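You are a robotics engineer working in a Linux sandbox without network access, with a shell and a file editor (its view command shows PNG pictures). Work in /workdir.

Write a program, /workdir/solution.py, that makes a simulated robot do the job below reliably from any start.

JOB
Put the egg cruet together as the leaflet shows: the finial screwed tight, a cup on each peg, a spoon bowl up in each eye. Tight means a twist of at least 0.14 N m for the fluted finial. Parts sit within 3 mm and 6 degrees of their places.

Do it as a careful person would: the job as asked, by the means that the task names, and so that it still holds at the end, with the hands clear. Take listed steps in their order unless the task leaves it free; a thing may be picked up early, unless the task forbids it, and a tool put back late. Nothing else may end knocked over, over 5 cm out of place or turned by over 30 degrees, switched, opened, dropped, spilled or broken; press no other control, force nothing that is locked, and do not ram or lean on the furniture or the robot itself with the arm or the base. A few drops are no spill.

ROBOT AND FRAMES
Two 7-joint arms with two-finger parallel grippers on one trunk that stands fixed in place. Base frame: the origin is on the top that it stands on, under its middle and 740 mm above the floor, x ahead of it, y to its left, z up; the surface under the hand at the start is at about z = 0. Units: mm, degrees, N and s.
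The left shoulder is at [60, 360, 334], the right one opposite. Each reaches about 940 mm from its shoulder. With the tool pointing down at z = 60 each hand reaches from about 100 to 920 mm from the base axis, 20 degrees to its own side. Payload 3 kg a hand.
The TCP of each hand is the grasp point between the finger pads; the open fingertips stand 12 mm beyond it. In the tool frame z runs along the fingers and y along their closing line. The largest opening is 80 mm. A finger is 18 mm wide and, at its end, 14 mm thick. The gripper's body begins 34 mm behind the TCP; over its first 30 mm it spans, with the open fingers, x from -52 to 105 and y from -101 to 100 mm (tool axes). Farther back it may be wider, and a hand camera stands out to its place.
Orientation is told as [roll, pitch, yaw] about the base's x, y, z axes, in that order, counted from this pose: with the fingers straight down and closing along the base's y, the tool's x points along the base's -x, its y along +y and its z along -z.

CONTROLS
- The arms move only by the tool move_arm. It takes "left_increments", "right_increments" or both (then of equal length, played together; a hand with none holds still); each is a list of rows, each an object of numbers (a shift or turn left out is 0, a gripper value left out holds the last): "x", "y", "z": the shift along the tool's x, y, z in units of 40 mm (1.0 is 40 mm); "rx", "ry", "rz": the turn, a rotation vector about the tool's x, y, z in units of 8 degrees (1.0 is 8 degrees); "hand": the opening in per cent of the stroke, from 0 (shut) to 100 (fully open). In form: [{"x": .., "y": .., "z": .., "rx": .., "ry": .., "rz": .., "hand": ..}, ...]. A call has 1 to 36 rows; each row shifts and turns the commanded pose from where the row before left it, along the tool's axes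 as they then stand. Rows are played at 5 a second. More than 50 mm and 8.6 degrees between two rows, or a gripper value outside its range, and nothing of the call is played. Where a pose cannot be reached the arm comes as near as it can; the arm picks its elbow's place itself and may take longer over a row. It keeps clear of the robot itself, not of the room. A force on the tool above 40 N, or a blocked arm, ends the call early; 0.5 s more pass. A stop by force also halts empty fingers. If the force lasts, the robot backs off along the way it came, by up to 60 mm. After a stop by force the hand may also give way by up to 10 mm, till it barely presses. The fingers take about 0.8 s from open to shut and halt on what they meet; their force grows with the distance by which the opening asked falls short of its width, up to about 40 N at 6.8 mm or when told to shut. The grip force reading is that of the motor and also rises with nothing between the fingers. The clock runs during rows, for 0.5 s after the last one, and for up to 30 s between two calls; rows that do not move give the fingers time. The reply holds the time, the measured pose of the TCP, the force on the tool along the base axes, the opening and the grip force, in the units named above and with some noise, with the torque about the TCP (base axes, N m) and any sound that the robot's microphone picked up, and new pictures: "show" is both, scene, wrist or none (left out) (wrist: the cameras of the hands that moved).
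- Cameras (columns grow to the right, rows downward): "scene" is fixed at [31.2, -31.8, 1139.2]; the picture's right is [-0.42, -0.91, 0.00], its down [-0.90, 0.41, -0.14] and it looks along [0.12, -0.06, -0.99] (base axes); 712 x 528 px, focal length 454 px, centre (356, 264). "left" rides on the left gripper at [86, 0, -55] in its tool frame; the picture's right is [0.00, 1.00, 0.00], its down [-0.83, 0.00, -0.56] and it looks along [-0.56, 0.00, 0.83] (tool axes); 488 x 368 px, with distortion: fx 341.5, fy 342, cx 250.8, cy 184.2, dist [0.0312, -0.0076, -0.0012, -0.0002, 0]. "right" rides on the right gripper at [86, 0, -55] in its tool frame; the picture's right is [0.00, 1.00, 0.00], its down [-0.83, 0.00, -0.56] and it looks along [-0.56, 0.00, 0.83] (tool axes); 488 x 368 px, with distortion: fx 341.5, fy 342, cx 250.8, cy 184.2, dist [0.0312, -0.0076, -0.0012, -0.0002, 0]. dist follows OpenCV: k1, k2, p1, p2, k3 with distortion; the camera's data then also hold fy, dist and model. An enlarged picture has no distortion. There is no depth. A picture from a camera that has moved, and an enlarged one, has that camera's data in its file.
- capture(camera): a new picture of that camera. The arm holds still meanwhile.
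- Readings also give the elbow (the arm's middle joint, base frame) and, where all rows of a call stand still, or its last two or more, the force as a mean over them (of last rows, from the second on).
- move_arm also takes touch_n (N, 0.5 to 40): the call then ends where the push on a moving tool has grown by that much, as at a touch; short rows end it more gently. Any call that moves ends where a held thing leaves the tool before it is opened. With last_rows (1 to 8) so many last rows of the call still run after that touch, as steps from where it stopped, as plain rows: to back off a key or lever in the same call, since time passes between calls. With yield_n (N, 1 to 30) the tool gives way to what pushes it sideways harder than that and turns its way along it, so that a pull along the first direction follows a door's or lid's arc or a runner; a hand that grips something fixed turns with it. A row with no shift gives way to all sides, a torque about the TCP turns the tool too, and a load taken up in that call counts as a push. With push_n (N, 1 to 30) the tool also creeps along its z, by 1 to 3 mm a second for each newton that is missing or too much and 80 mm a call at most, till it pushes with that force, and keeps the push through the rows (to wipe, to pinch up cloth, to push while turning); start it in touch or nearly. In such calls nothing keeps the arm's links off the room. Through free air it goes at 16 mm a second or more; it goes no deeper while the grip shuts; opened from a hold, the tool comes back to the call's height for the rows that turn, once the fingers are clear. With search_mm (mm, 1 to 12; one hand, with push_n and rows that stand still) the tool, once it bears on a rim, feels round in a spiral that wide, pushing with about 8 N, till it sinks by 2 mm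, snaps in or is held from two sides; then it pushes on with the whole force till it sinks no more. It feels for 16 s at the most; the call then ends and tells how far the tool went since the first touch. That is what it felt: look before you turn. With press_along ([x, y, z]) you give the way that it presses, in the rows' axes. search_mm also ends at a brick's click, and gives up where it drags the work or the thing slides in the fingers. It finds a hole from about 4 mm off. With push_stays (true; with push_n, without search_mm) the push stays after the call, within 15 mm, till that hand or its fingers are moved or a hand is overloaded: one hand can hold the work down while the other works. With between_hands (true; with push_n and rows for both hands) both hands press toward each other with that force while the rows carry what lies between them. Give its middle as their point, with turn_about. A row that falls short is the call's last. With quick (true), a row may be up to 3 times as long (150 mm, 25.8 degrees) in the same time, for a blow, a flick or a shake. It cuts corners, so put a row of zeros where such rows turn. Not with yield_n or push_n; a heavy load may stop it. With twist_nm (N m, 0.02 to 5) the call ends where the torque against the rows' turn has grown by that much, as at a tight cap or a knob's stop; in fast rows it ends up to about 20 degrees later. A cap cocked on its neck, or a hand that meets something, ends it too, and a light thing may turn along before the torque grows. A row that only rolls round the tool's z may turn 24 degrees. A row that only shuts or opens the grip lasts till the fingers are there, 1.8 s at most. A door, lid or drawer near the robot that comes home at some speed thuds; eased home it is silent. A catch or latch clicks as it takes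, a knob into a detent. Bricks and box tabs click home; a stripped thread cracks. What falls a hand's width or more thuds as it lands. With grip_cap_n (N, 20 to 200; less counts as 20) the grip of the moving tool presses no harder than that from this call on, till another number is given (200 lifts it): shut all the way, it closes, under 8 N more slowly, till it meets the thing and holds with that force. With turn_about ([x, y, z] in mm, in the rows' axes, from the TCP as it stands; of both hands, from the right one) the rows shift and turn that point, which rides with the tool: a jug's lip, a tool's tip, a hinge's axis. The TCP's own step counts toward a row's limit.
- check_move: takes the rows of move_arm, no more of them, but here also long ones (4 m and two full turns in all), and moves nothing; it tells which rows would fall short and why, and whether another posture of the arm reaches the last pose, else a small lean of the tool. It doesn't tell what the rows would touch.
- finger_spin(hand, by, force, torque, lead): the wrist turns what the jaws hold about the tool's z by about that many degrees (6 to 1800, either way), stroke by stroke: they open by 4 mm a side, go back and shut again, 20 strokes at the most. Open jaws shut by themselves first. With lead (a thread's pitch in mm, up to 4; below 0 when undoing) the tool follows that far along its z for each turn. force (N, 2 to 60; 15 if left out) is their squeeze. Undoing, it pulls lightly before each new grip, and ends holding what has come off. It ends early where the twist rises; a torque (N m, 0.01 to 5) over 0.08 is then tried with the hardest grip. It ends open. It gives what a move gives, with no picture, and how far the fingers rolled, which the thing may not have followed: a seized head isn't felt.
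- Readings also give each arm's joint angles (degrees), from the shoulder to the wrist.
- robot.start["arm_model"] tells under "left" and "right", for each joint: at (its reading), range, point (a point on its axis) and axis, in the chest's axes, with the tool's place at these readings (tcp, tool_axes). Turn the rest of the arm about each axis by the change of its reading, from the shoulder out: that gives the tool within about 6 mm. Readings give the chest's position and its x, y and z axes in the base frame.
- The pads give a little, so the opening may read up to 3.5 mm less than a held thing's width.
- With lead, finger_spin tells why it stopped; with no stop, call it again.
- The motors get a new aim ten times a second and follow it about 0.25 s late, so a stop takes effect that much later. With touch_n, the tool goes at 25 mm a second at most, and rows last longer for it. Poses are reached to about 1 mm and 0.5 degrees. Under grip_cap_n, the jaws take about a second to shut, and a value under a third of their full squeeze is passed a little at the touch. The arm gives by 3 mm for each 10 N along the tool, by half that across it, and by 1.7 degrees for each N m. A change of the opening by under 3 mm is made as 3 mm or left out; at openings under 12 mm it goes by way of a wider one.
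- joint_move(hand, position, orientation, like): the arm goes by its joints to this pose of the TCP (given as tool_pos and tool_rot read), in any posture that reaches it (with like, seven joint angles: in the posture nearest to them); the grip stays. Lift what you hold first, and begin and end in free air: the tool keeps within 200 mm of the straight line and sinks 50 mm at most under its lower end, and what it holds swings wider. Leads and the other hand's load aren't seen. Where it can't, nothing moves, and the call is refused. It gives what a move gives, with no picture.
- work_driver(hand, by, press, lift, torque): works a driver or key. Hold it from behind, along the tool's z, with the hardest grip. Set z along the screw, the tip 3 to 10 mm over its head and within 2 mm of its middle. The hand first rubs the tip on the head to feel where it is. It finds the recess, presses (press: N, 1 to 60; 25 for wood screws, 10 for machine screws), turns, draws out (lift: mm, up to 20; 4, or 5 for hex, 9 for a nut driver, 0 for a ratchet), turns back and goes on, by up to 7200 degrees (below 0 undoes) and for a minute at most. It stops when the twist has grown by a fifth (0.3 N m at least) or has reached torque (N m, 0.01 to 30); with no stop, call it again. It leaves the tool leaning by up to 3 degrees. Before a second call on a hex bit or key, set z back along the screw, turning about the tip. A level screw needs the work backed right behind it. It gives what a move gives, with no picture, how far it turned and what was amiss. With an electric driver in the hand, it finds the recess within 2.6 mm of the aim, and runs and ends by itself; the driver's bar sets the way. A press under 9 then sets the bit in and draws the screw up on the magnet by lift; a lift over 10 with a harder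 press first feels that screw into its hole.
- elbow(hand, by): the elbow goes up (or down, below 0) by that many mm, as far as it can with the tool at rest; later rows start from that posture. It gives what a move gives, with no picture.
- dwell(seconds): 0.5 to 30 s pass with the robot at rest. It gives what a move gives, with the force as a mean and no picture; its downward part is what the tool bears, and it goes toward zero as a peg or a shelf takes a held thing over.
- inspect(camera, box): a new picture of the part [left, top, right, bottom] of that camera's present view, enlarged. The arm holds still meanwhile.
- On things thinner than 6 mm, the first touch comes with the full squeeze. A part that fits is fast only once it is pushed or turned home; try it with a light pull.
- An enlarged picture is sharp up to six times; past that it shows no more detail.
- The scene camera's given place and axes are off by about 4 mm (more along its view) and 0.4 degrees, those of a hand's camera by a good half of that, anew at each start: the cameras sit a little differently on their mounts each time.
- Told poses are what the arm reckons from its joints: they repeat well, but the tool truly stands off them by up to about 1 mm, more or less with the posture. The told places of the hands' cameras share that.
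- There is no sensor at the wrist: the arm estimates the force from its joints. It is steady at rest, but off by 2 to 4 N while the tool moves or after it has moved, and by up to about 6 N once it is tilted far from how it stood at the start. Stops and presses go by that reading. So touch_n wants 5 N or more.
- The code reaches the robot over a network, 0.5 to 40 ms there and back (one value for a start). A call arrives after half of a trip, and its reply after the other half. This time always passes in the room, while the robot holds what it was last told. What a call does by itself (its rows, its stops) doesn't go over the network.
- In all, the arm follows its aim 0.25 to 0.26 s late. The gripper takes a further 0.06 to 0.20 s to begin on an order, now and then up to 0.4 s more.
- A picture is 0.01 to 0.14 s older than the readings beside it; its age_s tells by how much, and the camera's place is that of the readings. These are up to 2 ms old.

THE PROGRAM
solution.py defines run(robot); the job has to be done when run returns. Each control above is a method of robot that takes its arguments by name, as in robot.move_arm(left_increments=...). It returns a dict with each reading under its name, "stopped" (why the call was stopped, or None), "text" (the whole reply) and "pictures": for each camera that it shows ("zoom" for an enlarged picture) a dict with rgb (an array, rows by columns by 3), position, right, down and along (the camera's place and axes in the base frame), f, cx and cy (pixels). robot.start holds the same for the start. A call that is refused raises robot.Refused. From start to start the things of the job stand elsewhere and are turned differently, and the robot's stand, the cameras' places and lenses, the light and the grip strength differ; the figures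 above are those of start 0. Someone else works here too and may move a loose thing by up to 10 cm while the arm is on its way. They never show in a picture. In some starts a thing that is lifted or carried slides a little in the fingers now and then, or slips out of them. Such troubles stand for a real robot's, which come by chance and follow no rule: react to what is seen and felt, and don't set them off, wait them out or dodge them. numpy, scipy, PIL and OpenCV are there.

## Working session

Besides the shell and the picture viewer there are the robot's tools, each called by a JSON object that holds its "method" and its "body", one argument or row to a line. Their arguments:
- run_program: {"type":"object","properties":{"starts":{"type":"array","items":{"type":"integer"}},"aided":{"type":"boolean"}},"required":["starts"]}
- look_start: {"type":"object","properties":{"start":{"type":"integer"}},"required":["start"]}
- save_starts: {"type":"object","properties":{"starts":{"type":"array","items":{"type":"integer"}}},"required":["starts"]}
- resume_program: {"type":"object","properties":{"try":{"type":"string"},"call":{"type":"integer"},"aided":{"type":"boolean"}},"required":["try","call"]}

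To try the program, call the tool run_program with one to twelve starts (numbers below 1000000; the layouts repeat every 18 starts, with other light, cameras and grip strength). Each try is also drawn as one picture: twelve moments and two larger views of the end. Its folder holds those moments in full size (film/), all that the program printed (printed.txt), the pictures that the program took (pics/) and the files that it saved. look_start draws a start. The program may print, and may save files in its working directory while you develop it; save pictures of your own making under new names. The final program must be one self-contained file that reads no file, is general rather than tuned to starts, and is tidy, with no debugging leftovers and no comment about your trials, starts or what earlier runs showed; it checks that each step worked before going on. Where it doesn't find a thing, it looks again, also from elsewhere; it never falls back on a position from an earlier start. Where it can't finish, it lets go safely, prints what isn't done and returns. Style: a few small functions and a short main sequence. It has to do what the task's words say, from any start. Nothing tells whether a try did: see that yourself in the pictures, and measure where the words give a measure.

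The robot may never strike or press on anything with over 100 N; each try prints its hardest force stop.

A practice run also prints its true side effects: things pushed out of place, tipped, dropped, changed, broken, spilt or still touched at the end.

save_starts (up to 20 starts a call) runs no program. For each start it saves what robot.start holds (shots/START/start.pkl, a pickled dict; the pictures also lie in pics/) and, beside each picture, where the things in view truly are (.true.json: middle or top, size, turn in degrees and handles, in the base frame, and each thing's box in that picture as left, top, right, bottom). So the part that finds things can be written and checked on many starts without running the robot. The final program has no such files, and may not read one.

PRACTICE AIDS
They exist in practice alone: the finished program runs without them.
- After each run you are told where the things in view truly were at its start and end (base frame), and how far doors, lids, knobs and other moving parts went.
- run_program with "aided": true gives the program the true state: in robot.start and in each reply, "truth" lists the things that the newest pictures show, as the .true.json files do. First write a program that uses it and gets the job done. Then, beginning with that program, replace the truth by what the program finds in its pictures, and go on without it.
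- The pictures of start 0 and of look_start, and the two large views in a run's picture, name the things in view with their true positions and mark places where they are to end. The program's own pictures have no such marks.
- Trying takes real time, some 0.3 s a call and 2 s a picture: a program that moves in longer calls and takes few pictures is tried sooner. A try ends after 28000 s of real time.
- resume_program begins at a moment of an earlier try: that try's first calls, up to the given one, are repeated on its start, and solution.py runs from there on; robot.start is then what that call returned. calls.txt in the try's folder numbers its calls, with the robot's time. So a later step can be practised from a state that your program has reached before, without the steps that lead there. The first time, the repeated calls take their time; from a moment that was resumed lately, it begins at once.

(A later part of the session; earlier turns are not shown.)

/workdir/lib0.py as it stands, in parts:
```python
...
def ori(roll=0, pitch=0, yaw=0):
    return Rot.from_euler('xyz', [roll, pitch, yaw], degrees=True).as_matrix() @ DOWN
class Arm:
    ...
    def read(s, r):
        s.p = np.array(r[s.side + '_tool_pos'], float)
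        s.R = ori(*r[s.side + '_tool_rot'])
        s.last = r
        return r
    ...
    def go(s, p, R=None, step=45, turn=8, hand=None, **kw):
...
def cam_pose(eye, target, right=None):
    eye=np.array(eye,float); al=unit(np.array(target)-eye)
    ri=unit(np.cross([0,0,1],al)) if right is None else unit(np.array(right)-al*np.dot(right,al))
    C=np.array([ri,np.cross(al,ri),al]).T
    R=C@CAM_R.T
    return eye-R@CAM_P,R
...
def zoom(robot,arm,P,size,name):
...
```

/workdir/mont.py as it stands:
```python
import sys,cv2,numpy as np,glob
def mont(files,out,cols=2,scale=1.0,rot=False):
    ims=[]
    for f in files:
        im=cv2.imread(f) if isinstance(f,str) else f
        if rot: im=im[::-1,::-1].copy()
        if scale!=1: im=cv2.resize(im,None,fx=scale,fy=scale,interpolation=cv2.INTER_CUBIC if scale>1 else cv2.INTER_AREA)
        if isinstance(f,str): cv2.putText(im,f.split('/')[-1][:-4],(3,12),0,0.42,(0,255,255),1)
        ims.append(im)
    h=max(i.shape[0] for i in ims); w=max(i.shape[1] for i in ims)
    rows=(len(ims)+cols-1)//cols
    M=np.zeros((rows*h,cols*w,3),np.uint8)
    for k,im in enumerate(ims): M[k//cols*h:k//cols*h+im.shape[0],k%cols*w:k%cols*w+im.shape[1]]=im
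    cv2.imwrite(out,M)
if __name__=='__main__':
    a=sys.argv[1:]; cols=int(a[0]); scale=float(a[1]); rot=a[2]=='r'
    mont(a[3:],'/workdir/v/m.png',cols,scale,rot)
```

{"method": "run_program", "body": {
  "starts": [11]
}}

```text
start 11: the program ran to its end; ended at 46 s after 44 calls; force stops 0; side effects: none; picture: runs/003_start11/film.png
truly, at the start (base frame, mm): spoon rest middle [450.0, 140.0, 24.0], turned -90.0 degrees; cream column middle [327.0, 188.0, 29.0], turned -159.0 degrees; spoon carrier middle [450.0, -180.0, 17.0], turned -90.0 degrees; black collar middle [268.0, 375.0, 16.0], turned -136.0 degrees; plated egg cup middle [219.0, 159.0, 36.0], turned 39.0 degrees; plated egg cup middle [136.0, 104.0, 27.0], turned 3.0 degrees; plated egg cup middle [357.0, 295.0, 36.0], turned -148.0 degrees; plated egg cup middle [549.0, 306.0, 19.0], turned 91.0 degrees; egg spoon middle [314.0, -266.0, 65.0], turned -90.0 degrees; plated egg cup middle [440.0, 235.0, 36.0], turned -90.0 degrees; plated egg cup middle [459.0, 336.0, 36.0], turned 172.0 degrees; fluted finial middle [355.0, -180.0, 29.0], turned -90.0 degrees; cruet leaflet middle [627.0, -32.0, 133.0], turned -89.0 degrees; cruet stand middle [355.0, -20.0, 73.0], turned -90.0 degrees; cruet board middle [355.0, -20.0, 22.0], turned -90.0 degrees
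truly, at the end (base frame, mm): spoon rest middle [450.0, 140.0, 24.0], turned -90.0 degrees; cream column middle [327.0, 188.0, 29.0], turned -159.0 degrees; spoon carrier middle [450.0, -180.0, 17.0], turned -90.0 degrees; black collar middle [268.0, 375.0, 16.0], turned -136.0 degrees; plated egg cup middle [219.0, 159.0, 36.0], turned 39.0 degrees; egg spoon middle [254.0, -265.0, 65.0], turned -90.0 degrees; plated egg cup middle [136.0, 104.0, 27.0], turned 3.0 degrees; egg spoon middle [254.0, -315.0, 65.0], turned -90.0 degrees; plated egg cup middle [357.0, 295.0, 36.0], turned -148.0 degrees; egg spoon middle [254.0, -365.0, 65.0], turned -90.0 degrees; plated egg cup middle [549.0, 306.0, 19.0], turned 91.0 degrees; egg spoon middle [314.0, -266.0, 65.0], turned -90.0 degrees; plated egg cup middle [440.0, 235.0, 36.0], turned -90.0 degrees; egg spoon middle [314.0, -315.0, 65.0], turned -90.0 degrees; plated egg cup middle [459.0, 336.0, 36.0], turned 172.0 degrees; egg spoon middle [314.0, -365.0, 65.0], turned -90.0 degrees
left go [450. 400. 380.] -> [448.9 400.1 380.1] [-0.1, -0.2, 0.0] t 1.8 None [-1.5, 0.6, 1.3] 80.0
right go [ 480. -420.  330.] -> [ 479.8 -420.   330.6] [-0.1, -0.1, 80.1] t 4.5 None [0.8, -3.0, -2.2] 80.0
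right go [ 433.1 -370.2  110.3] -> [ 433.9 -369.8  110.9] [-0.7, -44.0, 94.5] t 6.2 None [0.9, 0.3, -2.3] 80.0
right go [ 450. -350.  300.] -> [ 449.3 -350.   300.8] [-0.1, 0.0, 79.8] t 10.8 None [0.3, -1.1, -2.8] 80.0
right go [ 440.1 -200.   126.1] -> [ 440.3 -199.7  126.2] [-0.3, 34.3, -0.3] t 13.7 None [1.7, -3.1, -2.8] 80.0
right go [ 420. -120.  330.] -> [ 419.8 -120.4  330.3] [0.0, 0.1, -0.2] t 16.4 None [0.3, -1.4, -2.4] 80.0
right go [395.1 -20.  236.1] -> [394.5 -20.  236. ] [0.0, 34.2, 0.1] t 18.0 None [1.9, -2.4, -3.8] 80.0
right go [ 330. -315.  330.] -> [ 330.8 -314.9  331.5] [0.1, 0.0, -0.2] t 22.0 None [-0.5, -0.2, -2.8] 80.0
right go [ 271.5 -315.   159.5] -> [ 308.5 -314.1  265.8] [0.2, -10.1, -0.1] t 23.4 None [1.0, -1.1, -0.2] 80.0
right go [ 400. -250.  350.] -> [ 484.7 -250.9  411. ] [-0.3, 16.6, -0.2] t 26.9 None [-0.2, -1.5, -3.2] 80.0
left go [450. 450. 300.] -> [449.6 450.  299.1] [-0.3, -0.2, -90.1] t 29.9 None [-0.5, 0.3, 2.7] 80.0
left go [400.  460.3 122.1] -> [400.4 460.1 121.3] [0.1, -45.0, -90.0] t 31.8 None [-0.4, 1.8, 1.8] 80.0
left go [450. 450. 300.] -> [449.7 450.2 300.2] [0.2, 0.2, -89.8] t 34.8 None [0.1, 0.7, 0.2] 80.0
left go [400.  412.3 302.2] -> [400.1 412.4 301.9] [0.4, -63.5, -90.2] t 36.9 None [1.7, 1.8, 4.1] 80.0
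right go [400. -50. 300.] -> [470.9 -50.8 362.6] [-0.5, 16.6, -0.2] t 39.5 None [-0.2, -1.2, -1.7] 80.0
[470.9 -51.  362.6] [-0.1, 16.6, -0.1]
right go [400. -50. 300.] -> [470.4 -51.6 362.9] [-16.6, 1.2, -86.6] t 44.6 None [1.1, -0.6, -2.3] 80.0
[470.4 -51.6 362.9] [-16.6, 1.2, -86.6]
```

```bash
cd /workdir; P=runs/003_start11; python3 mont.py 4 1 r $P/a_*.png $P/b_*.png; cp v/m.png v/a.png;  python3 mont.py 2 1.3 r $P/hand*.png
```

```text
(no output)
```

View /workdir/v/a.png

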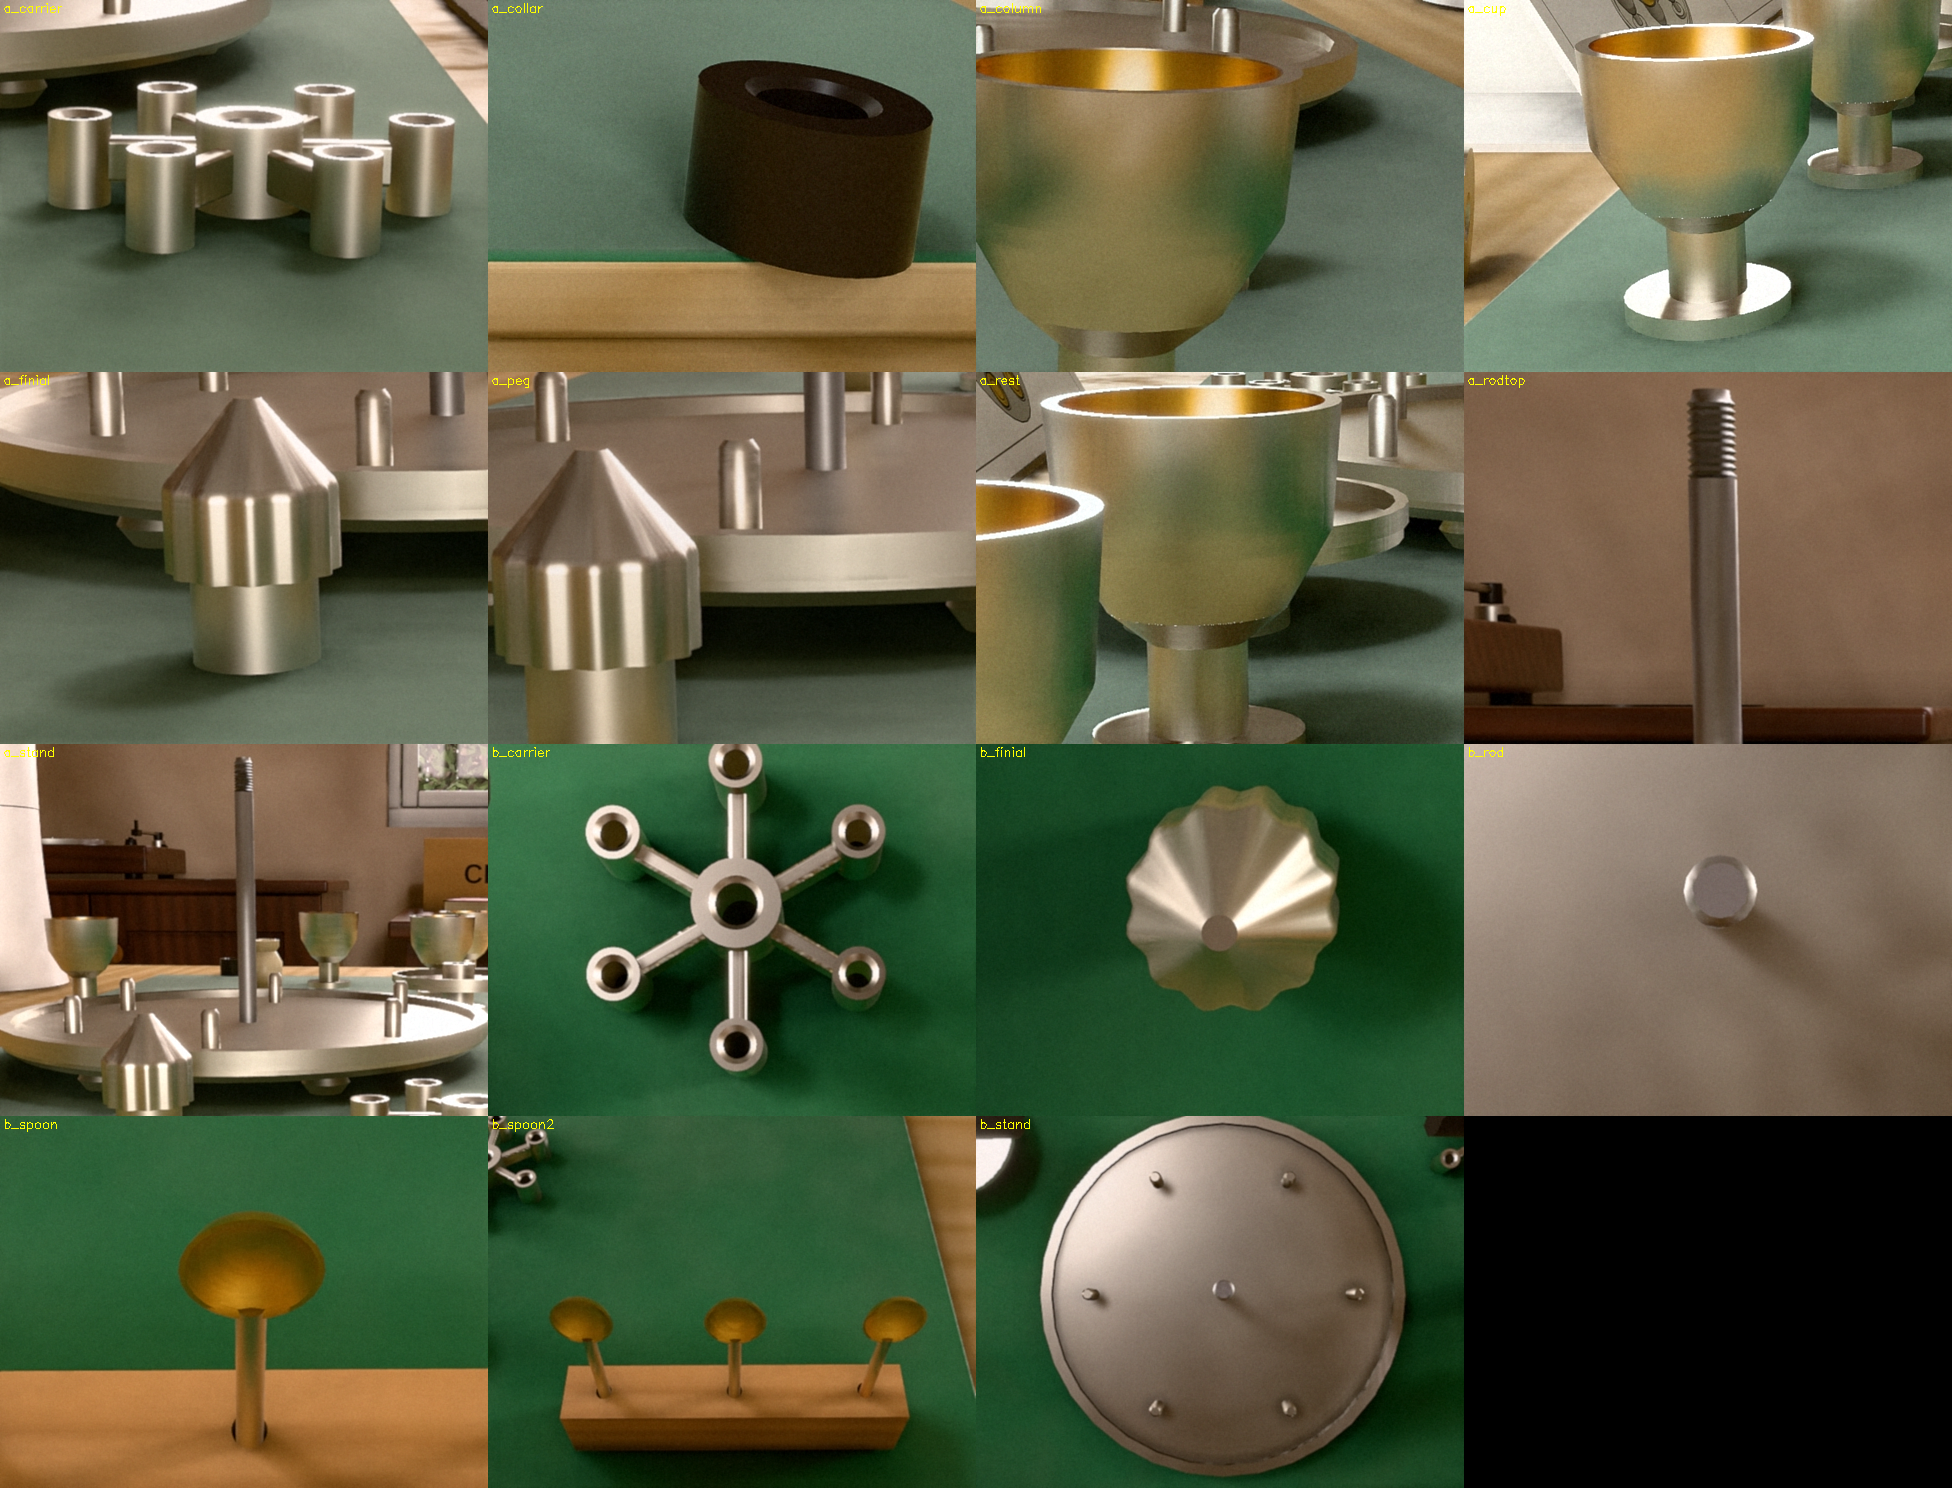

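View /workdir/v/m.png

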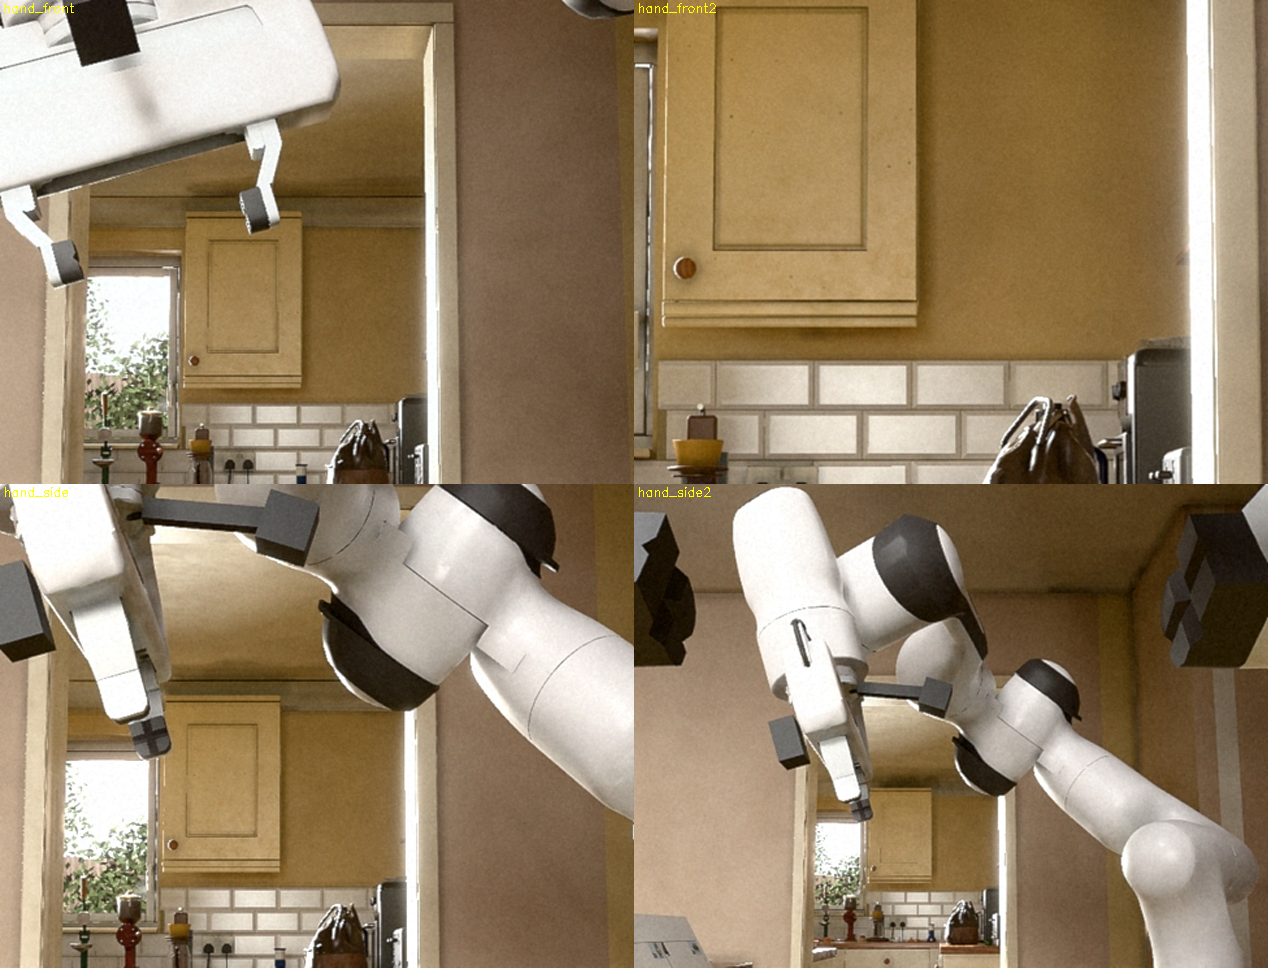

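```bash
cd /workdir; cat lib0.py > solution.py; cat >> solution.py <<'EOF'
def settle(a): a.read(a.robot.dwell(seconds=1))
def grip(a,h,**kw):
    r=a.read(a.robot.move_arm(**{a.side+'_increments':[{'hand':h}]*3},**kw)); print('grip',h,r[a.side+'_finger_gap'],r[a.side+'_finger_force'],r['time'])
def run(robot):
    L, R = Arm(robot, 'left'), Arm(robot, 'right')
    L.go([450, 400, 380], ori())
    R.go([450, -100, 300], ori()); settle(R); print(R.p,R.last['right_tool_rot'])
    for d in [0,0,0.3,0.3,0.3,-0.3,-0.3,-0.3,1,-1]:
        R.read(robot.move_arm(right_increments=[{'y':d/40},{},{}])); print(d,R.p,R.last['right_tool_rot'],R.last['right_ft_force'])
    L.go([450, 450, 300], ori(0,0,-90))
    L.go(*cam_pose([450,560,330],[450,-100,330])); settle(L)
    zoom(robot,L,[440,-100,350],170,'hand_side'); zoom(robot,L,[430,-100,420],340,'hand_side2')
    print(R.p,R.last['right_tool_rot'])
    R.go([450,-100,300],ori(0,0,-90)); settle(R)
    zoom(robot,L,[450,-100,350],170,'hand_front'); zoom(robot,L,[450,-100,310],90,'hand_front2')
    print(R.p,R.last['right_tool_rot'])
    R.go([450,-100,300],ori(0,0,90)); settle(R)
    zoom(robot,L,[450,-100,350],170,'hand_back')
    print(R.p,R.last['right_tool_rot'])
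    # spoon
    R.go([314,-315,200],ori(0,0,90),hand=30)
    R.go([314,-315,112]); grip(R,0)
    R.go([314,-315,250]); settle(R); zoom(robot,R,R.p-[0,0,50],90,'in_spoon')
    R.go([450,150,330]); settle(R)
    L.go(*cam_pose([450,420,290],[450,-100,290])); settle(L)
    zoom(robot,L,[450,150,280],130,'spoon_side'); zoom(robot,L,[450,150,320],50,'spoon_side2'); zoom(robot,L,[450,150,240],50,'spoon_side3')
    print(R.p,R.last['right_tool_rot'])
    R.go([314,-315,250]); R.go([314,-315,114],step=20,touch_n=8); grip(R,30); R.go([314,-315,250]); 
    R.go([450,-300,250],ori(0,0,90)); 
    R.go(*cam_pose([520,-315,110],[314,-315,100])) if 0 else None
    # column
    for name,p,op in [('column',[327,188,42],60),('rest',[450,140,43],45),('cup',[357,295,62],80)]:
        L.go([p[0],p[1],250],ori(0,0,-30),hand=op); L.go(p); grip(L,0,grip_cap_n=20); L.go([p[0],p[1],250]); settle(L)
        zoom(robot,L,L.p-[0,0,20],60,'in_'+name)
        L.go([450,100,300],ori()); settle(L); print(L.p,L.last['left_tool_rot'])
        R.go(*cam_pose([450,-170,280],[450,100,280])); settle(R)
        zoom(robot,R,[450,100,280],75,'side_'+name)
        R.go(*cam_pose([450,-130,200],[450,100,280])); settle(R)
        zoom(robot,R,[450,100,280],75,'under_'+name)
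        L.go([p[0],p[1],250],ori(0,0,-30)); L.go(np.array(p)+[0,0,15]);  L.go(p,touch_n=8); grip(L,op); L.go([p[0],p[1],250])
EOF
```

```text
(no output)
```

{"method": "run_program", "body": {
  "starts": [11]
}}

```text
start 11: the program ran to its end; ended at 142 s after 100 calls; force stops 0; side effects: none; picture: runs/004_start11/film.png
truly, at the start (base frame, mm): spoon rest middle [450.0, 140.0, 24.0], turned -90.0 degrees; cream column middle [327.0, 188.0, 29.0], turned -159.0 degrees; spoon carrier middle [450.0, -180.0, 17.0], turned -90.0 degrees; black collar middle [268.0, 375.0, 16.0], turned -136.0 degrees; plated egg cup middle [219.0, 159.0, 36.0], turned 39.0 degrees; plated egg cup middle [136.0, 104.0, 27.0], turned 3.0 degrees; plated egg cup middle [357.0, 295.0, 36.0], turned -148.0 degrees; plated egg cup middle [549.0, 306.0, 19.0], turned 91.0 degrees; egg spoon middle [314.0, -266.0, 65.0], turned -90.0 degrees; plated egg cup middle [440.0, 235.0, 36.0], turned -90.0 degrees; plated egg cup middle [459.0, 336.0, 36.0], turned 172.0 degrees; fluted finial middle [355.0, -180.0, 29.0], turned -90.0 degrees; cruet leaflet middle [627.0, -32.0, 133.0], turned -89.0 degrees; cruet stand middle [355.0, -20.0, 73.0], turned -90.0 degrees; cruet board middle [355.0, -20.0, 22.0], turned -90.0 degrees
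truly, at the end (base frame, mm): spoon rest middle [450.0, 140.0, 24.0], turned -90.0 degrees; cream column middle [327.0, 188.0, 29.0], turned -166.0 degrees; spoon carrier middle [450.0, -180.0, 17.0], turned -90.0 degrees; black collar middle [268.0, 375.0, 16.0], turned -136.0 degrees; plated egg cup middle [219.0, 159.0, 36.0], turned 39.0 degrees; plated egg cup middle [136.0, 104.0, 27.0], turned 3.0 degrees; plated egg cup middle [357.0, 295.0, 36.0], turned -144.0 degrees; plated egg cup middle [549.0, 306.0, 19.0], turned 91.0 degrees; egg spoon middle [314.0, -266.0, 65.0], turned -90.0 degrees; plated egg cup middle [440.0, 235.0, 36.0], turned -90.0 degrees; plated egg cup middle [459.0, 336.0, 36.0], turned 172.0 degrees; egg spoon middle [314.0, -365.0, 65.0], turned -90.0 degrees; fluted finial middle [355.0, -180.0, 29.0], turned -90.0 degrees; cruet leaflet middle [627.0, -32.0, 133.0], turned -89.0 degrees; cruet stand middle [355.0, -20.0, 73.0], turned -90.0 degrees; cruet board middle [355.0, -20.0, 22.0], turned -90.0 degrees
60 47.7 0.0 89.2
left go [327. 188. 250.] -> [326.2 187.7 249.2] [0.1, -0.1, -30.0] t 91.9 None [-2.8, -0.5, 1.9] 47.7
left go [450. 140. 250.] -> [448.8 139.6 250.5] [0.0, -0.1, -30.0] t 93.9 None [-1.1, 0.9, -0.2] 35.7
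left go [450. 140.  43.] -> [450.1 140.5  43.2] [0.0, -0.1, -30.0] t 96.2 None [-1.1, 0.5, 3.5] 35.7
grip 0 18.4 17.0 99.1
left go [450. 140. 250.] -> [449.9 139.5 249.3] [0.0, 0.0, -30.0] t 100.6 None [0.4, 0.3, -0.4] 18.4
left go [450. 100. 300.] -> [449.6  99.4 299.6] [0.2, -0.2, -0.1] t 103.5 None [-0.4, 0.5, 0.0] 18.4
[449.6  99.4 299.4] [0.2, -0.2, -0.2]
right go [450.  -76.1 320.1] -> [450.6 -75.3 405.5] [-0.1, -55.4, 90.2] t 106.1 None [0.7, 2.2, -3.1] 23.9
right go [450.  -54.5 268.7] -> [449.7 -53.2 353.6] [-0.5, -75.1, 90.8] t 108.8 None [2.2, 4.0, -3.8] 23.9
left go [450. 140. 250.] -> [449.7 139.4 249.8] [0.0, -0.2, -29.7] t 111.6 None [0.2, 0.6, -0.9] 18.4
left go [450. 140.  58.] -> [449.9 139.5  57.5] [0.0, -0.2, -29.6] t 113.2 None [-2.4, 0.1, 1.3] 18.4
left go [450. 140.  43.] -> [449.6 139.9  43.1] [0.0, -0.2, -30.1] t 114.7 stopped in row 1 (left hand): the force on the tool changed by as much as was asked; the commanded pose now lies on the row's line, as far along as the tool got [-0.4, 1.7, 2.1] 18.4
grip 45 35.5 0.0 116.0
left go [450. 140. 250.] -> [449.4 139.8 249.9] [0.0, -0.3, -30.1] t 117.6 None [-0.3, -0.7, 0.3] 35.5
left go [357. 295. 250.] -> [356.2 293.7 249.9] [-0.1, -0.5, -30.2] t 119.1 None [-0.6, -0.2, 2.0] 63.5
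left go [357. 295.  62.] -> [357.1 294.9  61.9] [0.0, 0.0, -30.0] t 120.8 None [-1.0, 1.7, 3.6] 63.5
grip 0 42.6 21.3 123.3
left go [357. 295. 250.] -> [355.8 294.3 250.6] [0.0, -0.1, -30.1] t 124.9 None [-2.5, 0.3, 0.1] 42.6
left go [450. 100. 300.] -> [449.9  98.8 299.8] [0.3, 0.1, -0.1] t 127.9 None [-1.7, 1.2, 0.8] 42.6
[449.5  99.3 299.9] [0.2, 0.1, -0.1]
right go [450.  -76.1 320.1] -> [449.5 -74.9 405.2] [-0.2, -55.4, 90.2] t 130.6 None [2.1, 1.8, -4.2] 23.9
right go [450.  -54.5 268.7] -> [450.  -53.  353.7] [-0.8, -74.9, 90.9] t 133.3 None [3.1, 4.3, -2.6] 23.9
left go [357. 295. 250.] -> [355.7 294.2 250. ] [0.2, -0.2, -29.8] t 136.4 None [0.2, 1.4, -0.4] 42.6
left go [357. 295.  77.] -> [356.7 294.3  77.6] [0.3, -0.1, -29.8] t 137.8 None [-1.5, -0.5, 2.4] 42.2
left go [357. 295.  62.] -> [357.2 294.2  62.3] [0.2, -0.1, -29.7] t 138.9 None [-0.6, -0.1, 2.7] 42.2
grip 80 64.0 0.0 140.4
left go [357. 295. 250.] -> [356.4 294.6 250.6] [0.3, -0.3, -30.2] t 142.0 None [-2.2, 1.4, 1.2] 64.0
```

```bash
cd /workdir; P=runs/004_start11; head -45 $P/printed.txt | cut -c1-260; python3 mont.py 4 1 r $P/hand*.png $P/spoon*.png $P/in_*.png $P/side*.png $P/under*.png
```

```text
left go [450. 400. 380.] -> [449.3 400.2 380.1] [-0.1, -0.2, 0.0] t 1.8 None [-1.4, 0.4, 1.2] 80.0
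right go [ 450. -100.  300.] -> [449.9 -99.4 300. ] [-0.2, -0.1, -0.1] t 2.9 None [1.8, -0.9, -1.6] 80.0
[450.  -99.9 299.8] [0.0, 0.0, 0.0]
0 [450.  -99.9 299.8] [0.0, 0.0, 0.0] [1.3, -1.3, -1.5]
0 [450.  -99.9 299.8] [0.0, 0.0, 0.0] [1.4, -1.2, -1.4]
0.3 [450.  -99.9 299.8] [0.0, 0.0, 0.0] [1.4, -1.2, -1.5]
0.3 [450.1 -98.9 299.8] [0.0, 0.0, 0.0] [1.6, -1.4, -1.4]
0.3 [450.1 -99.  299.8] [0.0, 0.0, 0.0] [1.6, -1.4, -1.4]
-0.3 [450.1 -99.  299.8] [0.0, 0.0, 0.0] [1.6, -1.4, -1.4]
-0.3 [449.8 -99.8 299.6] [0.0, 0.0, 0.0] [1.5, -1.3, -1.4]
-0.3 [449.8 -99.8 299.5] [0.0, 0.0, 0.0] [1.5, -1.3, -1.4]
1 [449.7 -98.9 299.6] [0.0, 0.0, 0.0] [1.0, -1.8, -1.2]
-1 [ 449.8 -100.1  299.7] [0.0, 0.0, 0.0] [0.7, -1.1, -1.7]
left go [450. 450. 300.] -> [449.4 449.8 299.7] [0.0, -0.2, -90.2] t 18.6 None [-1.7, 0.0, 1.3] 80.0
left go [450.  466.1 370.1] -> [449.8 466.  370.4] [0.0, -55.7, -90.0] t 20.5 None [1.1, 1.1, 0.7] 80.0
[ 449.8 -100.1  299.7] [0.0, 0.0, 0.0]
right go [ 450. -100.  300.] -> [ 449.9 -100.3  299.4] [0.0, -0.2, -90.1] t 25.0 None [0.4, -1.6, -1.4] 80.0
[ 449.8 -100.2  299.4] [0.0, -0.2, -89.8]
right go [ 450. -100.  300.] -> [ 450.1 -100.1  299.6] [0.2, 0.1, 90.3] t 31.7 None [0.5, -2.3, -2.6] 80.0
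[ 450.2 -100.1  299.7] [0.2, 0.1, 90.1]
right go [ 314. -315.  200.] -> [ 314.2 -314.8  198.8] [-0.2, 0.0, 90.2] t 36.2 None [0.0, -2.0, -3.4] 24.5
right go [ 314. -315.  112.] -> [ 314.2 -314.5  197.2] [-0.1, 0.1, 90.2] t 36.9 None [0.2, -1.8, -3.2] 24.5
grip 0 0.0 29.4 38.2
right go [ 314. -315.  250.] -> [ 314.2 -315.   334.8] [-0.2, 0.0, 90.1] t 39.5 None [0.6, -0.4, -2.4] 0.0
right go [450. 150. 330.] -> [450.4 150.  414.8] [-0.2, 0.1, 90.1] t 44.6 None [0.7, -0.7, -3.2] 0.0
left go [450.  326.1 330.1] -> [449.4 326.3 329.2] [-0.3, -55.6, -89.8] t 47.4 None [0.5, 1.2, 2.7] 80.0
[450.4 150.  415. ] [-0.2, 0.1, 90.1]
right go [ 314. -315.  250.] -> [ 314.6 -314.5  334.8] [-0.3, -0.3, 90.3] t 51.7 None [1.5, -1.6, -3.6] 0.0
right go [ 314. -315.  114.] -> [ 315.2 -314.8  198.6] [-0.1, 0.1, 90.2] t 58.5 None [0.1, -1.8, -3.4] 0.0
grip 30 23.9 0.1 59.8
right go [ 314. -315.  250.] -> [ 314.2 -315.   335.2] [-0.2, 0.0, 90.2] t 61.1 None [0.0, -1.8, -3.8] 23.9
right go [ 450. -300.  250.] -> [ 451.2 -299.8  335. ] [0.1, 0.2, 90.2] t 62.4 None [0.1, -1.1, -1.6] 23.9
left go [327. 188. 250.] -> [326.8 187.7 249.3] [0.1, -0.1, -29.9] t 65.3 None [-0.9, -0.2, 1.5] 48.1
left go [327. 188.  42.] -> [326.8 188.1  40.8] [0.2, 0.0, -29.9] t 67.4 None [-1.2, -0.1, 2.6] 48.1
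grip 0 21.3 16.7 69.9
left go [327. 188. 250.] -> [326.2 188.  249. ] [0.1, -0.1, -30.0] t 72.2 None [-0.3, 0.8, 0.4] 20.7
left go [450. 100. 300.] -> [450.3  99.8 299.2] [0.0, -0.3, 0.1] t 75.2 None [-0.4, -0.5, 0.4] 20.7
[450.   99.9 299.1] [0.1, -0.3, 0.0]
right go [450.  -76.1 320.1] -> [451.  -75.6 405.1] [0.6, -55.7, 89.6] t 78.6 None [0.0, 1.7, -1.8] 23.9
right go [450.  -54.5 268.7] -> [450.2 -53.7 353.5] [-1.0, -75.0, 91.1] t 81.3 None [0.5, 1.6, -3.4] 23.9
left go [327. 188. 250.] -> [326.4 187.7 248.9] [0.1, 0.1, -30.2] t 84.2 None [-0.6, -0.5, 1.7] 20.7
left go [327. 188.  57.] -> [326.8 187.9  56. ] [0.1, 0.0, -30.0] t 86.2 None [-1.2, 1.1, 1.8] 20.7
left go [327. 188.  42.] -> [326.7 188.   41.8] [0.1, 0.0, -30.0] t 87.7 stopped in row 1 (left hand): the force on the tool changed by as much as was asked; the commanded pose now lies on the row's line, as far along as the tool got [0.3, 0.3, 2.0] 20.7
grip 60 47.7 0.0 89.2
left go [327. 188. 250.] -> [326.2 187.7 249.2] [0.1, -0.1, -30.0] t 91.9 None [-2.8, -0.5, 1.9] 47.7
```

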